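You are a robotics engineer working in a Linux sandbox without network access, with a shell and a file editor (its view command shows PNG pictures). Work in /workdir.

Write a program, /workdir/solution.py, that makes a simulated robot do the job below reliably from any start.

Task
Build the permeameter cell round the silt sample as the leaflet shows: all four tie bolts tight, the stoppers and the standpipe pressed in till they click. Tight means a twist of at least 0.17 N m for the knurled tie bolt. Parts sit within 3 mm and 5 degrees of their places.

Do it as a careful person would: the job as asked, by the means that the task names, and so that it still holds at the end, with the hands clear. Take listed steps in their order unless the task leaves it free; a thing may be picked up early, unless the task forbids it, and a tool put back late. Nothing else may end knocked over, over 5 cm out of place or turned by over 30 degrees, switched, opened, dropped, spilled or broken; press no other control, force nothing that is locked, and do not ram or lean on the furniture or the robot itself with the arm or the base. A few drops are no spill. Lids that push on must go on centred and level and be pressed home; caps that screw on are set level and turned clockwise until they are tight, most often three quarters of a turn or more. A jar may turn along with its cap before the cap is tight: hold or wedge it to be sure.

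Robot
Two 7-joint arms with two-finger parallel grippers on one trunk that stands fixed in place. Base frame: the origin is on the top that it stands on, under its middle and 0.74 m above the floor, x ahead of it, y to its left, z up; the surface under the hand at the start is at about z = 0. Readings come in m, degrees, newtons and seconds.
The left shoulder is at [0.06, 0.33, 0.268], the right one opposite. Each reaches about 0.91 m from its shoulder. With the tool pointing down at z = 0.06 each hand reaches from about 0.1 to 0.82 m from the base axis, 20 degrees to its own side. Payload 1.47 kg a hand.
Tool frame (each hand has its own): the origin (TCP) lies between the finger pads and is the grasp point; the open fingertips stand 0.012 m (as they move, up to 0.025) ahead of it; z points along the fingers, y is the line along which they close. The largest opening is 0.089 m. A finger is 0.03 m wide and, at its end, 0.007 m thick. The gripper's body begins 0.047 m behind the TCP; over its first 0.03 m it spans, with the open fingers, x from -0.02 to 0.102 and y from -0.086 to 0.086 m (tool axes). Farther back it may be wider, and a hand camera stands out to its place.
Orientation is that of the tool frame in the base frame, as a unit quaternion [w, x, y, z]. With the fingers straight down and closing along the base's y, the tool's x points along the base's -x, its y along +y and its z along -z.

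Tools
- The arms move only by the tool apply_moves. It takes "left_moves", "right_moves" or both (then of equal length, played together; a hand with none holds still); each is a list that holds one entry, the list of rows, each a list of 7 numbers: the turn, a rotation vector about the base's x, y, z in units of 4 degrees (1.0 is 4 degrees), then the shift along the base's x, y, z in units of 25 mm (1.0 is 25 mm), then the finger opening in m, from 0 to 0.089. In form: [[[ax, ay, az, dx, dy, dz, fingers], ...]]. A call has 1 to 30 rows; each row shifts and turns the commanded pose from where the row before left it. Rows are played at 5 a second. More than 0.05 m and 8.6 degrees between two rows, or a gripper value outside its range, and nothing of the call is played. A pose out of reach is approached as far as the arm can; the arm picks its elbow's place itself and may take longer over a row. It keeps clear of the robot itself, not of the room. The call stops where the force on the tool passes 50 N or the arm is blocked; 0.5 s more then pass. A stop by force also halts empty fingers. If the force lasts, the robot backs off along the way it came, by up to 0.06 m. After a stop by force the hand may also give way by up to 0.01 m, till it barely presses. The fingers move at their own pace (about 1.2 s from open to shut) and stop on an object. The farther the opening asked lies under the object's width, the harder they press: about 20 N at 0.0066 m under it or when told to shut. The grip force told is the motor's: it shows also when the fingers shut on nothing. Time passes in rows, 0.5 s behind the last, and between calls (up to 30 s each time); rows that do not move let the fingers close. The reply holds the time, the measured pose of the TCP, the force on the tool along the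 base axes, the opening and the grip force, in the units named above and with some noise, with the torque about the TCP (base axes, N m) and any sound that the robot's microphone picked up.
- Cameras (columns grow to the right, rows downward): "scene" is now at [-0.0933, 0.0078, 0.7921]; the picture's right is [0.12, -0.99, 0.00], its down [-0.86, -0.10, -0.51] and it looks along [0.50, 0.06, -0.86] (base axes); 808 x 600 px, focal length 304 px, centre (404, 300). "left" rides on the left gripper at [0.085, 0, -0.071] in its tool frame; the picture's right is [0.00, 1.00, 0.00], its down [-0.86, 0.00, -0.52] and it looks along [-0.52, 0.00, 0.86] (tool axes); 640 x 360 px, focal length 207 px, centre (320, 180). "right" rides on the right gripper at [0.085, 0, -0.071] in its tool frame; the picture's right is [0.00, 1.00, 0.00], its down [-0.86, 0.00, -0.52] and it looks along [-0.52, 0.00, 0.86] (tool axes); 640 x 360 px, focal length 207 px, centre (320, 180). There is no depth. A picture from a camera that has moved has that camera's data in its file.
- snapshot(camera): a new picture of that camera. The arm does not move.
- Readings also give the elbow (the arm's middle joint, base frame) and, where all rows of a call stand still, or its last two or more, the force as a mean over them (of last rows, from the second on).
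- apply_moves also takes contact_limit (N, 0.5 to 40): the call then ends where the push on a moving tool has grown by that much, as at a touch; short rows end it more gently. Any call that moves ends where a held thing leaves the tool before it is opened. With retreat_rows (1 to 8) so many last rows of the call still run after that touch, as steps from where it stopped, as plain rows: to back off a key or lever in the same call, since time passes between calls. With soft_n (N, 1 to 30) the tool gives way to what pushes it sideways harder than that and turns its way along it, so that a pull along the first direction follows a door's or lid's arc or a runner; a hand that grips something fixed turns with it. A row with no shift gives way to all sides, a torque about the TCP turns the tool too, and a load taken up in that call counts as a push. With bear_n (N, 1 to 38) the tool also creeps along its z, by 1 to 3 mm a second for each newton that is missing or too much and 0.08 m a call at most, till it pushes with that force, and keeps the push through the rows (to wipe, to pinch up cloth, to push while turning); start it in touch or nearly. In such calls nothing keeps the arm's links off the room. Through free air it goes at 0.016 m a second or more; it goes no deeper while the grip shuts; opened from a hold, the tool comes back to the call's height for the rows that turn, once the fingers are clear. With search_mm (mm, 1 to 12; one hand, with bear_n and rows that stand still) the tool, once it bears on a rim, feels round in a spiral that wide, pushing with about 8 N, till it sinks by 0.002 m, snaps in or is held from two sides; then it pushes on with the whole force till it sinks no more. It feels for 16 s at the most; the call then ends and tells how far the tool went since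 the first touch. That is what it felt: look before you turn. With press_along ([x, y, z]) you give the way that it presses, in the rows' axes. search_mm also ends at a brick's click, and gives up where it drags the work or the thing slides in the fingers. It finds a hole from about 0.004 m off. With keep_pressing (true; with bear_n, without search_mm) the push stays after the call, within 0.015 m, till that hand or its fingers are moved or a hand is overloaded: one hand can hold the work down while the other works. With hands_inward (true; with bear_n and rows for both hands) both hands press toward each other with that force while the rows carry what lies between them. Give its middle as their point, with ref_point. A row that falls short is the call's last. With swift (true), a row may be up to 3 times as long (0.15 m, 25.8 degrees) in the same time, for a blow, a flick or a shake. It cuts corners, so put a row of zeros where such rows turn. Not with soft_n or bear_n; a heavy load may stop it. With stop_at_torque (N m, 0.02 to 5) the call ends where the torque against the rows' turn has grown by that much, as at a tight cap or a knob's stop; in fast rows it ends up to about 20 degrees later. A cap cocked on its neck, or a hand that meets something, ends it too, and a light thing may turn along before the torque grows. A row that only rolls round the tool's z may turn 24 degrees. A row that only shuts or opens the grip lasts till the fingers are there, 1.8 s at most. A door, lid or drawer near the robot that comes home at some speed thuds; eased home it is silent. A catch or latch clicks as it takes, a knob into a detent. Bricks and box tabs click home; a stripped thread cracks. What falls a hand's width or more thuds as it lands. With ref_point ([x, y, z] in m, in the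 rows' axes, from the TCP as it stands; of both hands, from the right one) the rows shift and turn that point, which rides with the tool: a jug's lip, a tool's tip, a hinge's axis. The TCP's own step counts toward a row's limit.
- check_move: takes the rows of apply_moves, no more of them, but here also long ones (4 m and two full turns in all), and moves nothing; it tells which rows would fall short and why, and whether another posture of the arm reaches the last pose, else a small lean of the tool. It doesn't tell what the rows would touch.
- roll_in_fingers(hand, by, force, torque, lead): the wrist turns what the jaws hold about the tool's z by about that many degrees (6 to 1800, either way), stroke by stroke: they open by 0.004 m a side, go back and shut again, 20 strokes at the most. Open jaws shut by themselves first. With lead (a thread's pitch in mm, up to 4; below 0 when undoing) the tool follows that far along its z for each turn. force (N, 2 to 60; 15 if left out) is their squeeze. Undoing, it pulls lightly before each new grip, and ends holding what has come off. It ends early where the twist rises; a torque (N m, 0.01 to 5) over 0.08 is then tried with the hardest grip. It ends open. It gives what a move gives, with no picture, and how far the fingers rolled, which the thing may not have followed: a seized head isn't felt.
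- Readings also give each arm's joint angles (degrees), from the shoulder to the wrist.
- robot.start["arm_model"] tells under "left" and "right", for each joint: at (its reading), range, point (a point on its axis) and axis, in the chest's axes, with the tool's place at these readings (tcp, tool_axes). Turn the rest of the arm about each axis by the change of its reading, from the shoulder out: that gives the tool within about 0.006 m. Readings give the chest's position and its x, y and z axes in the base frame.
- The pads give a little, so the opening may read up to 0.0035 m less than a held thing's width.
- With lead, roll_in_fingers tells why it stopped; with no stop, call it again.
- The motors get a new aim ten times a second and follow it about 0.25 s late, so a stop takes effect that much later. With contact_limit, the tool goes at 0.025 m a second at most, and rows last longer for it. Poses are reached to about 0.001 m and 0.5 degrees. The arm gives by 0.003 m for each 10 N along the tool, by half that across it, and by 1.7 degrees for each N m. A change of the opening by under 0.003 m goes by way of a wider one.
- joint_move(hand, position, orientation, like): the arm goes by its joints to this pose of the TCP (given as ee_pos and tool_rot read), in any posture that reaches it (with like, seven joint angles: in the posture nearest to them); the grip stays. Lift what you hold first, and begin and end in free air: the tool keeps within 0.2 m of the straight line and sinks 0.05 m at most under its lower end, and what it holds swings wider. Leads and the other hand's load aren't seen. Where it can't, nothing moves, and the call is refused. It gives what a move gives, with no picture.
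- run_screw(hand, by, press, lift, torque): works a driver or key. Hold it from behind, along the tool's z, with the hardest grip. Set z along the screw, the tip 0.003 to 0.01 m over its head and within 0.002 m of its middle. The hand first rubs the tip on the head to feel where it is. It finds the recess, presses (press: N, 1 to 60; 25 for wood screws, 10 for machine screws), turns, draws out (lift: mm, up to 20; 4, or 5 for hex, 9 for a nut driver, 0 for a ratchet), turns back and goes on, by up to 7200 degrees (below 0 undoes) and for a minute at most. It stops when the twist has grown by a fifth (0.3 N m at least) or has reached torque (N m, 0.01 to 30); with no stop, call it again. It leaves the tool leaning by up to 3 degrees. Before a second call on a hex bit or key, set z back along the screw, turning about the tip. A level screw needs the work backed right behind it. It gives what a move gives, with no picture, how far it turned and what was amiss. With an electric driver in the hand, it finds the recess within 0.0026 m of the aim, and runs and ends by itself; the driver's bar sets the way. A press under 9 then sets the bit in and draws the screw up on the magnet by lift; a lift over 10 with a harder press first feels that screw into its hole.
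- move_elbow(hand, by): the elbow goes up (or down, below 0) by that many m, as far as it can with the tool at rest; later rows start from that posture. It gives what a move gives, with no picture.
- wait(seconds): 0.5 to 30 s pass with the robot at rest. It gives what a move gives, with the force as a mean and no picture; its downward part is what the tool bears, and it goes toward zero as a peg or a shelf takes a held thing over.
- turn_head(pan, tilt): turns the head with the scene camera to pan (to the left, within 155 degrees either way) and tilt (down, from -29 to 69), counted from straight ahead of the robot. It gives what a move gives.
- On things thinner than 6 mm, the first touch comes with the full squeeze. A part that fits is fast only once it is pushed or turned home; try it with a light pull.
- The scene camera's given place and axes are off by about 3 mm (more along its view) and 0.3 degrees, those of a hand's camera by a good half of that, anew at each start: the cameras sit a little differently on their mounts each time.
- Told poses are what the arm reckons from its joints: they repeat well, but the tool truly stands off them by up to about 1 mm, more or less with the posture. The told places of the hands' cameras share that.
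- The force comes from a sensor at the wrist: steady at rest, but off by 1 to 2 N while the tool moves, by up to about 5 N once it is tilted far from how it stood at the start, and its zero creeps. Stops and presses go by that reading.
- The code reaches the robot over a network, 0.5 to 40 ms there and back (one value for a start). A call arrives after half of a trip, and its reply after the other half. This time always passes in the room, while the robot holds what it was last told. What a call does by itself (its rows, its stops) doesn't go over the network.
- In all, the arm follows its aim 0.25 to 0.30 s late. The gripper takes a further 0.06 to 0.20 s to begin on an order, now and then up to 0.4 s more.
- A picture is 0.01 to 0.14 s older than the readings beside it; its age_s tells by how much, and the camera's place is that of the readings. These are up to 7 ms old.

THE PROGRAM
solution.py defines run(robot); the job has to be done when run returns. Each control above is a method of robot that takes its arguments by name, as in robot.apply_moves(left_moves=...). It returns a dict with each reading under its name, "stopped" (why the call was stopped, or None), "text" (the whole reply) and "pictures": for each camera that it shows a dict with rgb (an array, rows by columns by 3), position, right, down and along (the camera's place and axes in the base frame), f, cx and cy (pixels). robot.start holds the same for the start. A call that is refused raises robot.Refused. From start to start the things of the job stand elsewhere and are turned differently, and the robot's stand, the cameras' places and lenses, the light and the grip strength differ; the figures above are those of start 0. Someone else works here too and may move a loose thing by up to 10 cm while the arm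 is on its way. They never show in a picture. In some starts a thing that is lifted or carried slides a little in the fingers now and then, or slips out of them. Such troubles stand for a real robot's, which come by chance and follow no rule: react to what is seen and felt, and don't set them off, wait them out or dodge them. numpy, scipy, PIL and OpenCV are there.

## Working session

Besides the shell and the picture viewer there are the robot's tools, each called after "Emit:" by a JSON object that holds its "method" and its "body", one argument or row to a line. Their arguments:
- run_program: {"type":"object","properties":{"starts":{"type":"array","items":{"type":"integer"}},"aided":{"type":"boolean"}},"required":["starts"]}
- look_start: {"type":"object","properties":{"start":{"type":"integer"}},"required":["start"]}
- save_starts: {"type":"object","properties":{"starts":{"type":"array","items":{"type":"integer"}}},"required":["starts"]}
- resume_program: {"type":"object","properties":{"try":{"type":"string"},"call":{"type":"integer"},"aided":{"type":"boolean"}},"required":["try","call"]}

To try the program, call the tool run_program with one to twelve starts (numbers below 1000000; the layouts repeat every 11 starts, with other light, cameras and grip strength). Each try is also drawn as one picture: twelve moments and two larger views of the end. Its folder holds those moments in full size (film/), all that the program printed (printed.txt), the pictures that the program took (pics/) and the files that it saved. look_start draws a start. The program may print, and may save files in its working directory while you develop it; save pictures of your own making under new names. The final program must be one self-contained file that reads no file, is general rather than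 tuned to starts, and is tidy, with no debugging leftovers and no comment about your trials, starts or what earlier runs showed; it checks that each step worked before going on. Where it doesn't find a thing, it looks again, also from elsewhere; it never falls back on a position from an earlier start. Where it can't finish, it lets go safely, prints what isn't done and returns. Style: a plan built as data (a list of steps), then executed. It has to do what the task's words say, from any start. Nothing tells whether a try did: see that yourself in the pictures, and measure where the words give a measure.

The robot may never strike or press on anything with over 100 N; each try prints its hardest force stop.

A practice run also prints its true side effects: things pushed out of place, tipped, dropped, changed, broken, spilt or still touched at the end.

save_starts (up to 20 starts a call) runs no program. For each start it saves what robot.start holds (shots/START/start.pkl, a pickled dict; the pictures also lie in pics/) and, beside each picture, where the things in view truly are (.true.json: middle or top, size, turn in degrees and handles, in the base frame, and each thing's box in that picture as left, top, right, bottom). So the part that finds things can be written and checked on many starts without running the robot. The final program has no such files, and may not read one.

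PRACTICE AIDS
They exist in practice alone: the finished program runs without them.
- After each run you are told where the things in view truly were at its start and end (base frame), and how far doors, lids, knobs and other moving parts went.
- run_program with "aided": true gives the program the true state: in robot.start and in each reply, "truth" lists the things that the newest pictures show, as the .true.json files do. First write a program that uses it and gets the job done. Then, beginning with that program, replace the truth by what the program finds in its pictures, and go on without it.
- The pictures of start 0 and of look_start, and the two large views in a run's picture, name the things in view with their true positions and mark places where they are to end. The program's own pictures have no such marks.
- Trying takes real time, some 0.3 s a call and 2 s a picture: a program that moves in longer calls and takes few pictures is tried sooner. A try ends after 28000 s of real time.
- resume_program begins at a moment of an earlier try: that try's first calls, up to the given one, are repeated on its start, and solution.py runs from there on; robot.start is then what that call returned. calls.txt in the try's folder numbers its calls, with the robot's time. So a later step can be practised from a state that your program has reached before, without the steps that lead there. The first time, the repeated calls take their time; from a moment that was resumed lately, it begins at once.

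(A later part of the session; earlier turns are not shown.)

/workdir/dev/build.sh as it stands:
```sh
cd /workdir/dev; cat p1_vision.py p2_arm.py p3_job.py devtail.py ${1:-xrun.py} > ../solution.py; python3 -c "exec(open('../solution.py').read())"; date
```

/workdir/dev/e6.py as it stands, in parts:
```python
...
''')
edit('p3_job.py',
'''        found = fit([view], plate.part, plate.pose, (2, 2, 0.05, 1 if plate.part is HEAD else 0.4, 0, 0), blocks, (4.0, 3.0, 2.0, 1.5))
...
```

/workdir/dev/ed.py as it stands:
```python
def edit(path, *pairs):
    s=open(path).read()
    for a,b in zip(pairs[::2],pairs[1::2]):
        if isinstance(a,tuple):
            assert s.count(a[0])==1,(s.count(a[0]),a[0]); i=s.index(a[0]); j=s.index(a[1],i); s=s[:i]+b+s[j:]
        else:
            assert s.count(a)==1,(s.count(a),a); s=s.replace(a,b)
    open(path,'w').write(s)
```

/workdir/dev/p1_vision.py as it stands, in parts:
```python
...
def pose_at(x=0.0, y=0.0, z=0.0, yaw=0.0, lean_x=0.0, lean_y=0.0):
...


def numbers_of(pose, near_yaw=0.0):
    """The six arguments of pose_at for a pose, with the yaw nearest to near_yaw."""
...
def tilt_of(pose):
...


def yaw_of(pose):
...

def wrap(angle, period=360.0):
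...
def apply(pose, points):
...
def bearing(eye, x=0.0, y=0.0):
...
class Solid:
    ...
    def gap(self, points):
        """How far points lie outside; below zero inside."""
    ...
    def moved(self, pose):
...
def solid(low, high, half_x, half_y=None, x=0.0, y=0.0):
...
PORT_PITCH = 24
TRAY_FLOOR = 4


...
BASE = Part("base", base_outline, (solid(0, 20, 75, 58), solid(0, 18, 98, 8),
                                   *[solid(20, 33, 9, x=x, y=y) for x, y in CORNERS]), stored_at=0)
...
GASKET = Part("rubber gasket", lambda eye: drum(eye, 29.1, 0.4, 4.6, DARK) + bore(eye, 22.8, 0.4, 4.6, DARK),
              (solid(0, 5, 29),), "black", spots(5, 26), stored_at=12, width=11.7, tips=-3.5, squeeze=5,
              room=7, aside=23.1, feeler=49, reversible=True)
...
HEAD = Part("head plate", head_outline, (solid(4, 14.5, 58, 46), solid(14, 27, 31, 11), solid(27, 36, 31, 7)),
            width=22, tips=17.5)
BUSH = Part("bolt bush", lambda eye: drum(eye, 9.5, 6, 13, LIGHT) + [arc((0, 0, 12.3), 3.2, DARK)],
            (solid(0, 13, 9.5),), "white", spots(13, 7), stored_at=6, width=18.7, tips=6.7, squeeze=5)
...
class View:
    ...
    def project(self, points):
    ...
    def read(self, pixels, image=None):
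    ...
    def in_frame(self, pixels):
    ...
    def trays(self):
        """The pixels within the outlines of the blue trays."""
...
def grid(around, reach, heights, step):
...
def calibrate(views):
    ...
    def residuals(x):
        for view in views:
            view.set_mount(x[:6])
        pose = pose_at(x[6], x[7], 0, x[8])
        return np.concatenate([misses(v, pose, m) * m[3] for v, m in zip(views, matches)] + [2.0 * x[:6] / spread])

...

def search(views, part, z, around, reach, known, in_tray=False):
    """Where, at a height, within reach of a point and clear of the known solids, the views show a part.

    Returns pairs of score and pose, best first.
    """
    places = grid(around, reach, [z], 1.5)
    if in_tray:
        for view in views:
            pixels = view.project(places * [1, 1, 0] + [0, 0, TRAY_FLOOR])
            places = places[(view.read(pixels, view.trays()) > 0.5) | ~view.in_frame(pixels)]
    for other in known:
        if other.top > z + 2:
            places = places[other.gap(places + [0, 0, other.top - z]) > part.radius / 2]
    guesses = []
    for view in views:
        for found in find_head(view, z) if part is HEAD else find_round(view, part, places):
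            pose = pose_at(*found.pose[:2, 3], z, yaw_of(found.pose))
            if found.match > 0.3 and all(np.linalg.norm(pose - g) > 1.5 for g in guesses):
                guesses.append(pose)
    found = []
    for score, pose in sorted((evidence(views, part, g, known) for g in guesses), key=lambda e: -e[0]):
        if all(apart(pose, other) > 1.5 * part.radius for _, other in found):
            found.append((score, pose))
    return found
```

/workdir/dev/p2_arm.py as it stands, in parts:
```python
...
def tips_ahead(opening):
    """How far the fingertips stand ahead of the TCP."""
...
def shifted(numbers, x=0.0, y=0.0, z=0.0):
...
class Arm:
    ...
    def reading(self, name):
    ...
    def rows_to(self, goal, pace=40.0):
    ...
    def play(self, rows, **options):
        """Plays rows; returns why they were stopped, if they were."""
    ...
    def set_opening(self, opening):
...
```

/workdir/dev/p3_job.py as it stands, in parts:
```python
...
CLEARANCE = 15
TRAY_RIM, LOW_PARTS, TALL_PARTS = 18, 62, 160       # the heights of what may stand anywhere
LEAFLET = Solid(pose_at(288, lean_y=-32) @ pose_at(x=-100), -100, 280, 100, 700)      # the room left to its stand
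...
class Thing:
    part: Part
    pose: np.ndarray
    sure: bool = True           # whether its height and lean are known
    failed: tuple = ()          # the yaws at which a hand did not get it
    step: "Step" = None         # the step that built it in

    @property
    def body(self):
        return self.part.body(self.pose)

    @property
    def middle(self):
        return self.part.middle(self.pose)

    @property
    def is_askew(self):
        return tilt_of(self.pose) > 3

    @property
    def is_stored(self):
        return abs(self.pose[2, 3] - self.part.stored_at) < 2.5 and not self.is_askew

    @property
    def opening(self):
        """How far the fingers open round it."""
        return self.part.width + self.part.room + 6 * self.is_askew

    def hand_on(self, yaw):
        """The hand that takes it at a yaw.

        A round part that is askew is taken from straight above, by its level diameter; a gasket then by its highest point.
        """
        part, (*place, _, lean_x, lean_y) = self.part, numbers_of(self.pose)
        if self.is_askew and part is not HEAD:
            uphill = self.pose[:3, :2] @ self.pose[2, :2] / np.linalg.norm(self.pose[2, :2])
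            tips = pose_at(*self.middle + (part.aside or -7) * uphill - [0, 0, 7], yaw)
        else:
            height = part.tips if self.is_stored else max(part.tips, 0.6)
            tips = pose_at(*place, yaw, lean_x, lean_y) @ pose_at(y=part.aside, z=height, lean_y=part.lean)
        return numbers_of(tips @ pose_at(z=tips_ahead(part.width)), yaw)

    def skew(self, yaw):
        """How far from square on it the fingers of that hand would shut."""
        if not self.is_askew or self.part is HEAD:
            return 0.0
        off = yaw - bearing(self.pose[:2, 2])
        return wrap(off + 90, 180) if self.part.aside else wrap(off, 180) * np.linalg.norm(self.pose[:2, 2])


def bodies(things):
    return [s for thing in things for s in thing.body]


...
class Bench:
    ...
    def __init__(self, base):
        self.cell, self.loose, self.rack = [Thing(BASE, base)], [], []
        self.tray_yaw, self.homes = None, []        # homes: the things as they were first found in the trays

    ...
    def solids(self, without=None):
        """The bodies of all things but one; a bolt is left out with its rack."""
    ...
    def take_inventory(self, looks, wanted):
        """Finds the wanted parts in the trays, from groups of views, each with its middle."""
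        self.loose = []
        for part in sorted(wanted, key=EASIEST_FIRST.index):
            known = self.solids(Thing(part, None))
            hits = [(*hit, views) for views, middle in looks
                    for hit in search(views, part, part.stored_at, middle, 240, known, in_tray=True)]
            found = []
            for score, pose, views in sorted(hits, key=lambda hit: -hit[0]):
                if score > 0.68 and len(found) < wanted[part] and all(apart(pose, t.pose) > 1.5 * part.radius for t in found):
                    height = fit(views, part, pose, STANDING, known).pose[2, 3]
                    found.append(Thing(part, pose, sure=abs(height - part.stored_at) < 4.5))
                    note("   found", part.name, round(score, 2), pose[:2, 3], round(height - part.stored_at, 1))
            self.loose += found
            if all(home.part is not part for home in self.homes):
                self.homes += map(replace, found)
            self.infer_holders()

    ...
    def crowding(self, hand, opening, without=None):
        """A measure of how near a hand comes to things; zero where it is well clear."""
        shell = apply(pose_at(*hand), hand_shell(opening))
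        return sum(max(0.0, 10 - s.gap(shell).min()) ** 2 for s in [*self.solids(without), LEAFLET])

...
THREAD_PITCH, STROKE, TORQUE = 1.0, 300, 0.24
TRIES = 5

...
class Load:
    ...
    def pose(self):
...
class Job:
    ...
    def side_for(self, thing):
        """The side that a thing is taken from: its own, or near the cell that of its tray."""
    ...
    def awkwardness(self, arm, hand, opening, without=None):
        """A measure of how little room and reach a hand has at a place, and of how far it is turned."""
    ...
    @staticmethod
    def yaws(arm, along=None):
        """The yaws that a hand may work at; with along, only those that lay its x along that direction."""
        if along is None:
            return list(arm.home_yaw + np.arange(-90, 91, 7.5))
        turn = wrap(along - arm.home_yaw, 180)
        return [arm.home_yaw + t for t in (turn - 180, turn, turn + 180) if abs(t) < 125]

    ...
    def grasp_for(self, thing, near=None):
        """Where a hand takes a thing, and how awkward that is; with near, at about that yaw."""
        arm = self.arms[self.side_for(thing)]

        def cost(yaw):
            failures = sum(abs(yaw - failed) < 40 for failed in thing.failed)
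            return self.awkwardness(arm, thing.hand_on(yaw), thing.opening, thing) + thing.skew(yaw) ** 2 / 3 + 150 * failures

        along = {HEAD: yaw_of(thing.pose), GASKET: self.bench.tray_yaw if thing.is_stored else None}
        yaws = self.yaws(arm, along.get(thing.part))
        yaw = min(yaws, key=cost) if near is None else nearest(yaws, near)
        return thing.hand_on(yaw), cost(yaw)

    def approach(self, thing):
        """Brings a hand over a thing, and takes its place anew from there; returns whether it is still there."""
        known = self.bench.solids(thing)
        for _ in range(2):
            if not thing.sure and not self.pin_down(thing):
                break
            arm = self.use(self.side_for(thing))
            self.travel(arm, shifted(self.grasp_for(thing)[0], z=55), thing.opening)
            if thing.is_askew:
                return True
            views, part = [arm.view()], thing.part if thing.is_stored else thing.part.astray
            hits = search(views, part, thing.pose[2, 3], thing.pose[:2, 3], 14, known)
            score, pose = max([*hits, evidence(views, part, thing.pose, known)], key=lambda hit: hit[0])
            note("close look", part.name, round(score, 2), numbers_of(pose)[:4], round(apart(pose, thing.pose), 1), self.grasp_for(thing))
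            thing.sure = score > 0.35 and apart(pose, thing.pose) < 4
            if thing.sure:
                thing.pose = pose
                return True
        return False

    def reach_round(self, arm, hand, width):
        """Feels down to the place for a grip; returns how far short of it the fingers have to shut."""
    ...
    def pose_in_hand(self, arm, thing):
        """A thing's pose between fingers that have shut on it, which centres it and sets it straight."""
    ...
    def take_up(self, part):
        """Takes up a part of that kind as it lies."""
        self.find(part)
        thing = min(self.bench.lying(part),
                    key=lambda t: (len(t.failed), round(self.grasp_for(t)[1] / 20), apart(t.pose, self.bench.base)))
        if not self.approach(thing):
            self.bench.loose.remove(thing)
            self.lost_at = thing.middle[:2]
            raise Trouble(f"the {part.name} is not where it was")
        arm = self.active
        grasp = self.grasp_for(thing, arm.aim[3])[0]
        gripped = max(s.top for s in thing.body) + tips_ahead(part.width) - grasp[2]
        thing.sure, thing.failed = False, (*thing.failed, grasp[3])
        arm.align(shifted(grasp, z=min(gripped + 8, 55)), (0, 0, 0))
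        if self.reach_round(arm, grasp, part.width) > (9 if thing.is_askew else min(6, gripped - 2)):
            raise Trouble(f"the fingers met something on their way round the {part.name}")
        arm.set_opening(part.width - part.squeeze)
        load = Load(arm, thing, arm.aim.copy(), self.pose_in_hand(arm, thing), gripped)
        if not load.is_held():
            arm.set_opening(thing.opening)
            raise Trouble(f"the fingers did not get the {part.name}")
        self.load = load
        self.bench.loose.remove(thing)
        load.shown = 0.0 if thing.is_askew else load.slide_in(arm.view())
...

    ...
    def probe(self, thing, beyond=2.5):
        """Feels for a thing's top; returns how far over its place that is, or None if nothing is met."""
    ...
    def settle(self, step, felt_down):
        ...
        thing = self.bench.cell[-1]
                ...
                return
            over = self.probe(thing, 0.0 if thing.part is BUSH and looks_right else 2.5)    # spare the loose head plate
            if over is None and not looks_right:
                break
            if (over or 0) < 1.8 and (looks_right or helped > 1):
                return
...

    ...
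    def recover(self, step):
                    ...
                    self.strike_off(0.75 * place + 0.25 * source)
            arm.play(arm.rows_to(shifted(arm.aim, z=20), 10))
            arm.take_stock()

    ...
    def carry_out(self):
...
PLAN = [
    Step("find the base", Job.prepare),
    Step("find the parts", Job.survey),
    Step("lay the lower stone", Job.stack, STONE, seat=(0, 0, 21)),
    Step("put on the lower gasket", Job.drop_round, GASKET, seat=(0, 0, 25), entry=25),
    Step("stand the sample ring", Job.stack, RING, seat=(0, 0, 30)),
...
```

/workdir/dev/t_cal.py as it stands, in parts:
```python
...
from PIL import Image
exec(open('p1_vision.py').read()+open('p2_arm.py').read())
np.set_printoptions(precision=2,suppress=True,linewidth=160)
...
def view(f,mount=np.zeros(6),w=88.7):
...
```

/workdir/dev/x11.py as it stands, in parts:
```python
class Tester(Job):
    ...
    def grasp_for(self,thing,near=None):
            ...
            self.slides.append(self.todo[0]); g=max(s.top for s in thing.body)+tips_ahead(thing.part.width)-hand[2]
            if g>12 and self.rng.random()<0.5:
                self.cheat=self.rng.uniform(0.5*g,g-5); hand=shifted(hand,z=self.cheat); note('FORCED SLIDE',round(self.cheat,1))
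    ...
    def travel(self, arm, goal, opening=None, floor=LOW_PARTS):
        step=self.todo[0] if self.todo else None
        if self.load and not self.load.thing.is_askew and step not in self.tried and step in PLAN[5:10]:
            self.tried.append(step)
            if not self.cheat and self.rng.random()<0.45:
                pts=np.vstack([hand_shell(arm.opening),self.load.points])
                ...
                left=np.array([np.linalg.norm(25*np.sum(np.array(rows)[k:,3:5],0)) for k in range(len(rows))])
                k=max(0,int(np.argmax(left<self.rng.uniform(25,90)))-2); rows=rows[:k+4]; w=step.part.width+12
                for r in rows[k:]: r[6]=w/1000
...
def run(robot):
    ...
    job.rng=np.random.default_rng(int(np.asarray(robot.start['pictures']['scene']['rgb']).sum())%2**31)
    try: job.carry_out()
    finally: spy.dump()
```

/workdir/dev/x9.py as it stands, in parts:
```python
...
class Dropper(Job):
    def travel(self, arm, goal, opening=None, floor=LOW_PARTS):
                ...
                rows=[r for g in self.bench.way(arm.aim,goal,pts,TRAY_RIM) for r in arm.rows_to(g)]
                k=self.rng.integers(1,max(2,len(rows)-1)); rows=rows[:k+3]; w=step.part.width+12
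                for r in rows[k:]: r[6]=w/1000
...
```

View /tmp/m.png

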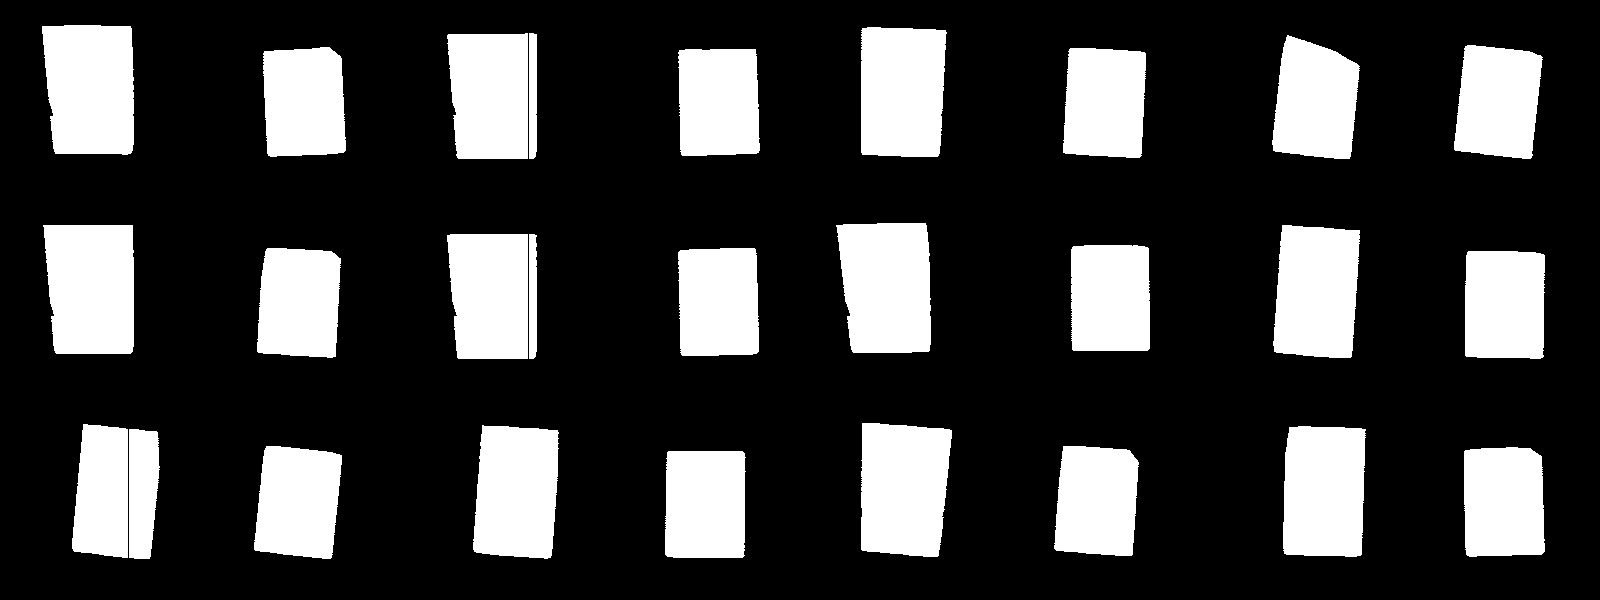

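```bash
cd /workdir/runs; grep "probed.*False" */trace.txt | grep -v "^027" | cut -c1-80; cd ../dev; cp p1_vision.py p1_v27.py; cp p3_job.py p3_v27.py; grep -n "^def pose_at" -A22 p1_vision.py; python - <<'E'
from ed import edit
edit('p1_vision.py',
'TRAY_FLOOR = 4\n','TRAY_FLOOR, TRAY_RIM = 4, 18\n',
'''def search(views, part, z,''','''def over_tray(views, points):
    """Which points lie within a tray's outline in all the views that take them in."""
    pixels = [view.project(points) for view in views]
    framed = np.array([view.in_frame(p) for view, p in zip(views, pixels)])
    within = np.array([view.read(p, view.trays()) > 0.5 for view, p in zip(views, pixels)])
    return framed.any(0) & (within | ~framed).all(0)


def find_rims(views, middle):
    """The four rims of the tray that the views show round a point."""
    places = grid(middle, 300, [TRAY_RIM - 4], 3)
    places = places[over_tray(views, places), :2].astype(np.float32)
    if len(places) < 3000:
        return []
    centre, (length, width), turn = cv2.minAreaRect(places)
    rims = [rim for sign in (1, -1) for rim in (solid(0, TRAY_RIM, length / 2, 2, y=sign * (width / 2 - 1)),
                                                solid(0, TRAY_RIM, 2, width / 2, x=sign * (length / 2 - 1)))]
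    return [rim.moved(pose_at(*centre, 0, turn)) for rim in rims]


def search(views, part, z,''',
('''        for view in views:
            pixels = view.project(places * [1, 1, 0]''','''    for other in known:'''),
'''        places = places[over_tray(views, places * [1, 1, 0] + [0, 0, TRAY_FLOOR])]
''')
edit('p3_job.py',
'TRAY_RIM, LOW_PARTS, TALL_PARTS = 18, 62, 160       # the heights of what may stand anywhere','LOW_PARTS, TALL_PARTS = 62, 160         # the heights of what may stand anywhere',
'failed: tuple = ()          # the yaws at which a hand did not get it','failed: tuple = ()          # the places at which a hand did not get it',
('''    @property
    def opening(self):''','''def bodies(things):'''),
'''    @property
    def is_plain(self):
        """Whether it should be easy to take."""
        return self.is_stored and not self.failed

    @property
    def opening(self):
        """How far the fingers open round it."""
        return self.part.width + (self.part.room if self.is_plain else 7) + 11 * self.is_askew - 5 * self.is_leaning_gasket

    @property
    def is_leaning_gasket(self):
        return self.is_askew and self.part is GASKET

    def wall_at(self, yaw):
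        """The point of a gasket's wall that a hand at a yaw can take."""
        side, normal = apply(pose_at(yaw=yaw), (0, 1, 0)), self.pose[:3, 2]
        outward = side * normal[2] - [0, 0, side @ normal]
        return self.middle + self.part.aside * outward / max(np.linalg.norm(outward), 1e-6)

    def hands_on(self, yaw):
        """The hands that may take it at a yaw.

        A round part that is askew is taken by its level diameter, one that lies on its side also aslant, round its axis.
        """
        part, (*place, _, lean_x, lean_y) = self.part, numbers_of(self.pose)
        if self.is_leaning_gasket:
            x, y, z = self.wall_at(yaw)
            tips = [pose_at(x, y, max(z - 7, 0.6), yaw)]
        elif self.is_askew and part is not HEAD:
            uphill = self.pose[:3, :2] @ self.pose[2, :2] / np.linalg.norm(self.pose[2, :2])
            tips = [pose_at(*self.middle - 7 * uphill, yaw) @ pose_at(lean_x=lean) @ pose_at(z=-7)
                    for lean in ((0, 22, -22) if tilt_of(self.pose) > 70 else (0,))]
        else:
            height = part.tips if self.is_stored else max(part.tips, 0.6)
            tips = [pose_at(*place, yaw, lean_x, lean_y) @ pose_at(y=part.aside, z=height, lean_y=part.lean)]
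        return [numbers_of(tip @ pose_at(z=tips_ahead(part.width)), yaw) for tip in tips]

    def misfit(self, hand):
        """A measure of how poor a hold that hand would get: skew or aslant on a round part, low on a gasket."""
        if self.is_leaning_gasket:
            return (self.middle[2] + self.part.aside * np.linalg.norm(self.pose[:2, 2]) - self.wall_at(hand[3])[2]) ** 2 / 2
        if self.is_askew and self.part is not HEAD:
            skew = wrap(hand[3] - bearing(self.pose[:2, 2]), 180) * np.linalg.norm(self.pose[:2, 2])
            return skew ** 2 / 3 + 2 * np.linalg.norm(hand[4:])
        return 0.0


def turned(hand, other):
    """A measure, in degrees, of how differently two hands are turned."""
    return abs(hand[3] - other[3]) + 2 * np.linalg.norm(hand[4:] - other[4:])


''',
'self.cell, self.loose, self.rack = [Thing(BASE, base)], [], []','self.cell, self.loose, self.rack, self.rims = [Thing(BASE, base)], [], [], []',
'''        self.loose = []
        for part in sorted(wanted''','''        self.loose, self.rims = [], [rim for views, middle in looks for rim in find_rims(views, middle)]
        for part in sorted(wanted''',
'''        return sum(max(0.0, 10 - s.gap(shell).min()) ** 2 for s in [*self.solids(without), LEAFLET])''',
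'''        gaps = np.array([s.gap(shell).min() for s in [*self.solids(without), *self.rims, LEAFLET]])
        return np.sum(np.maximum(0.0, 10 - gaps) ** 2 + 150 * (gaps < 1))''',
'TRIES = 5','TRIES = 8',
'''    def yaws(arm, along=None):''','''    def yaws(arm, along=None, most=90):''',
'np.arange(-90, 91, 7.5)','np.arange(-most, most + 1, 7.5)',
('''        """Where a hand takes a thing, and how awkward''','''    def approach(self'''),
'''        """Where a hand takes a thing, and how awkward that is; with near, turned about as that hand is."""
        arm = self.arms[self.side_for(thing)]

        def cost(hand):
            failures = sum(turned(hand, failed) < 40 for failed in thing.failed)
            return self.awkwardness(arm, hand, thing.opening, thing) + thing.misfit(hand) + 150 * failures

        along = {HEAD: yaw_of(thing.pose), GASKET: self.bench.tray_yaw if thing.is_stored else None}
        yaws = self.yaws(arm, along.get(thing.part), 90 if thing.is_plain else 120)
        best = min((hand for yaw in yaws for hand in thing.hands_on(yaw)),
                   key=lambda hand: cost(hand) if near is None else turned(hand, near))
        return best, cost(best)

''',
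'grasp = self.grasp_for(thing, arm.aim[3])[0]','grasp = self.grasp_for(thing, arm.aim)[0]',
'(*thing.failed, grasp[3])','(*thing.failed, grasp)',
'''        if self.reach_round(arm, grasp, part.width) > (9 if thing.is_askew else min(6, gripped - 2)):''',
'''        short = self.reach_round(arm, grasp, part.width)
        if short > (9 if thing.is_askew else max(min(6, gripped - 2), gripped - 12)):''',
'self.pose_in_hand(arm, thing), gripped)','self.pose_in_hand(arm, thing), gripped - short)',
('''            over = self.probe(thing, 0.0 if''','''            if (over or 0) < 1.8'''),
'''            is_spared = looks_right and thing.part is BUSH      # a push on a bush would rock the loose head plate
            over = self.probe(thing, 0.0 if is_spared else 2.5)
            if over is None and not is_spared:
                break
''',
'''            arm.play(arm.rows_to(shifted(arm.aim, z=20), 10))
''','''            if not self.load and arm.reading("gripper_force") > 3:
                arm.set_opening(arm.width + 8)
            arm.play(arm.rows_to(shifted(arm.aim, z=20), 10))
''')
E
grep -n "hand_on\|skew\|nearest(" p3_job.py; awk '/FORCED DROP/{p=1} p' ../runs/027_start67/trace.txt | tail -32 | cut -c1-170 | grep -v "^ *# \(pinned\|look\|found\)" | head -24
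```

```text
019_start30/trace.txt:   # probed bolt bush False -0.2
019_start37/trace.txt:   # probed bolt bush False 0.0
019_start38/trace.txt:   # probed bolt bush False 0.0
019_start38/trace.txt:   # probed bolt bush False 0.0
021_start22/trace.txt:   # probed porous stone False -2.3
022_start46/trace.txt:   # probed bolt bush False 0.0
022_start47/trace.txt:   # probed bolt bush False -0.1
022_start48/trace.txt:   # probed bolt bush False 0.4
022_start49/trace.txt:   # probed bolt bush False -0.6
025_start1001/trace.txt:   # probed porous stone False -2.2
27:def pose_at(x=0.0, y=0.0, z=0.0, yaw=0.0, lean_x=0.0, lean_y=0.0):
28-    pose = np.eye(4)
29-    turn = Rotation.from_rotvec([lean_x, lean_y, 0], degrees=True) * Rotation.from_euler("z", yaw, degrees=True)
30-    pose[:3, :3], pose[:3, 3] = turn.as_matrix(), (x, y, z)
31-    return pose
32-
33-
34-def numbers_of(pose, near_yaw=0.0):
35-    """The six arguments of pose_at for a pose, with the yaw nearest to near_yaw."""
36-    axis = np.cross([0, 0, 1], pose[:3, 2])
37-    lean = axis / max(np.linalg.norm(axis), 1e-12) * tilt_of(pose)
38-    flat = Rotation.from_rotvec(-lean, degrees=True).as_matrix() @ pose[:3, :3]
39-    yaw = np.degrees(np.arctan2(flat[1, 0], flat[0, 0]))
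40-    return np.array([*pose[:3, 3], near_yaw + wrap(yaw - near_yaw), *lean[:2]])
41-
42-
43-def tilt_of(pose):
44-    return np.degrees(np.arccos(np.clip(pose[2, 2], -1, 1)))
45-
46-
47-def yaw_of(pose):
48-    return numbers_of(pose)[3]
49-
28:    def is_askew(self):
33:        return abs(self.pose[2, 3] - self.part.stored_at) < 2.5 and not self.is_askew
43:        return self.part.width + (self.part.room if self.is_plain else 7) + 11 * self.is_askew - 5 * self.is_leaning_gasket
47:        return self.is_askew and self.part is GASKET
58:        A round part that is askew is taken by its level diameter, one that lies on its side also aslant, round its axis.
64:        elif self.is_askew and part is not HEAD:
74:        """A measure of how poor a hold that hand would get: skew or aslant on a round part, low on a gasket."""
77:        if self.is_askew and self.part is not HEAD:
78:            skew = wrap(hand[3] - bearing(self.pose[:2, 2]), 180) * np.linalg.norm(self.pose[:2, 2])
79:            return skew ** 2 / 3 + 2 * np.linalg.norm(hand[4:])
92:def nearest(values, value):
257:        fits = abs(self.arm.width - self.thing.part.width) < (9 if self.thing.is_askew else 2.5)
480:            if thing.is_askew:
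500:        if thing.is_askew:
522:        if short > (9 if thing.is_askew else max(min(6, gripped - 2), gripped - 12)):
531:        load.shown = 0.0 if thing.is_askew else load.slide_in(arm.view())
536:        """Lets a load that is askew fall onto its foot on a free spot."""
563:            if not self.load.thing.is_askew:
599:        arm.align(shifted(self.hand_for(step, nearest(yaws(), yaw)), z=step.entry + load.sag - 6), load.pose[:3, 3])
256 t433 r apply 15  [517.5, -55.9, 210.1, 105.0, 0.0, -0.3] F [-0.3, -0.4, -0.7] Tz -0.01 w 54.7 g 7.6 
257 snap right pic 61
258 t436 r apply 15  [521.2, -50.7, 209.9, 179.9, -0.1, -0.1] F [-0.3, -0.4, -0.6] Tz -0.01 w 54.7 g 8.0 
259 snap right pic 62
260 t440 r apply 15  [517.3, -44.9, 210.9, 254.7, 0.1, -0.1] F [-0.4, -0.4, -0.6] Tz -0.01 w 54.7 g 7.3 
261 snap right pic 63
   # levelled [np.float32(0.21952039), np.float32(0.49998245)] 4 [496.76 -41.46 114.98] 65.77139006266323
262 t444 r apply 1  [517.4, -44.8, 245.2, 254.7, 0.1, -0.1] F [-0.4, -0.7, -0.8] Tz -0.01 w 54.7 g 7.5 
263 t446 r joint  {'position': [0.5172356775675815, -0.04491764200622634, 0.24508], 'orientation': [0.0, 1.0, 6.123233995736766e-17, 0.0], 'like': [-31.94317057594581, 12
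264 t448 r apply 6  [508.9, -41.3, 174.6, 179.9, 0.2, -0.1] F [-0.6, -0.4, -0.8] Tz -0.01 w 54.7 g 8.0 
265 t448 r apply 1  [509.9, -41.9, 163.5, 179.7, 0.2, -0.1] F [-0.3, -0.5, -0.7] Tz 0.0 w 54.7 g 7.1 
266 t449 r apply 1  [508.7, -40.9, 163.1, 179.8, 0.2, -0.1] F [-0.2, -0.3, -0.8] Tz 0.0 w 54.7 g 7.9 
267 t450 r apply 1  [510.0, -42.1, 163.0, 179.7, 0.2, -0.1] F [-0.4, -0.5, -0.8] Tz 0.0 w 54.7 g 7.8 
268 t451 r apply 9 {'contact_limit': 4} [509.7, -41.7, 151.5, 179.7, 0.2, -0.1] F [-0.2, -0.7, 0.7] Tz 0.0 w 54.7 g 7.0 stopped in row 4 (right hand): the force on the to
269 t452 r apply 1  [509.4, -41.8, 154.2, 179.7, 0.2, -0.1] F [-0.3, -0.4, -0.7] Tz 0.0 w 54.7 g 7.4 
   # TROUBLE the fingers met something on their way round the cell spring
270 t453 r apply 4  [509.5, -41.8, 154.2, 179.7, 0.2, -0.1] F [-0.3, -0.5, -0.8] Tz 0.0 w 54.7 g 8.0 
271 t454 r apply 2  [509.2, -41.6, 173.7, 179.8, 0.2, -0.1] F [-0.2, -0.6, -0.9] Tz 0.0 w 54.7 g 7.1 
   # STEP stand the spring
272 t458 r apply 15  [514.5, -46.2, 203.6, 105.4, 0.1, 0.5] F [-0.4, -0.6, -0.8] Tz 0.0 w 54.7 g 7.6 
273 snap right pic 64
274 t461 r apply 15  [518.6, -41.7, 204.0, 180.0, -0.3, -0.1] F [-0.2, -0.4, -0.6] Tz -0.01 w 54.7 g 6.8 
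275 snap right pic 65
276 t465 r apply 15  [514.7, -35.8, 203.4, 255.0, -0.0, -0.2] F [-0.3, -0.5, -0.7] Tz -0.01 w 54.7 g 7.5 
```

```bash
cd /workdir/dev; python - <<'E'
from ed import edit
edit('p3_job.py',
'''        return self.part.width + (self.part.room if self.is_plain else 7) + 11 * self.is_askew - 5 * self.is_leaning_gasket

    @property
    def is_leaning_gasket(self):
        return self.is_askew and self.part is GASKET
''','''        if self.is_askew:
            return self.part.width + self.part.room + 6
        return self.part.width + (self.part.room if self.is_plain else 7)
''',
'''        if self.is_leaning_gasket:
            x, y, z''','''        if self.is_askew and part is GASKET:
            x, y, z''',
'''        if self.is_leaning_gasket:
            return (self''','''        if self.is_askew and self.part is GASKET:
            return (self''')
edit('x11.py','step in PLAN[5:10]','step in PLAN[2:9]','self.rng.random()<0.5:','self.rng.random()<0.3:','self.rng.random()<0.45','self.rng.random()<0.55','uniform(25,90)','uniform(20,120)','rows[:k+4]','rows[:k+3]',
'    try: job.carry_out()','    job.todo=job.todo[:11]\n    try: job.carry_out()')
E
sh build.sh x11.py
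```

```text
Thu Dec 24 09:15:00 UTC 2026
```

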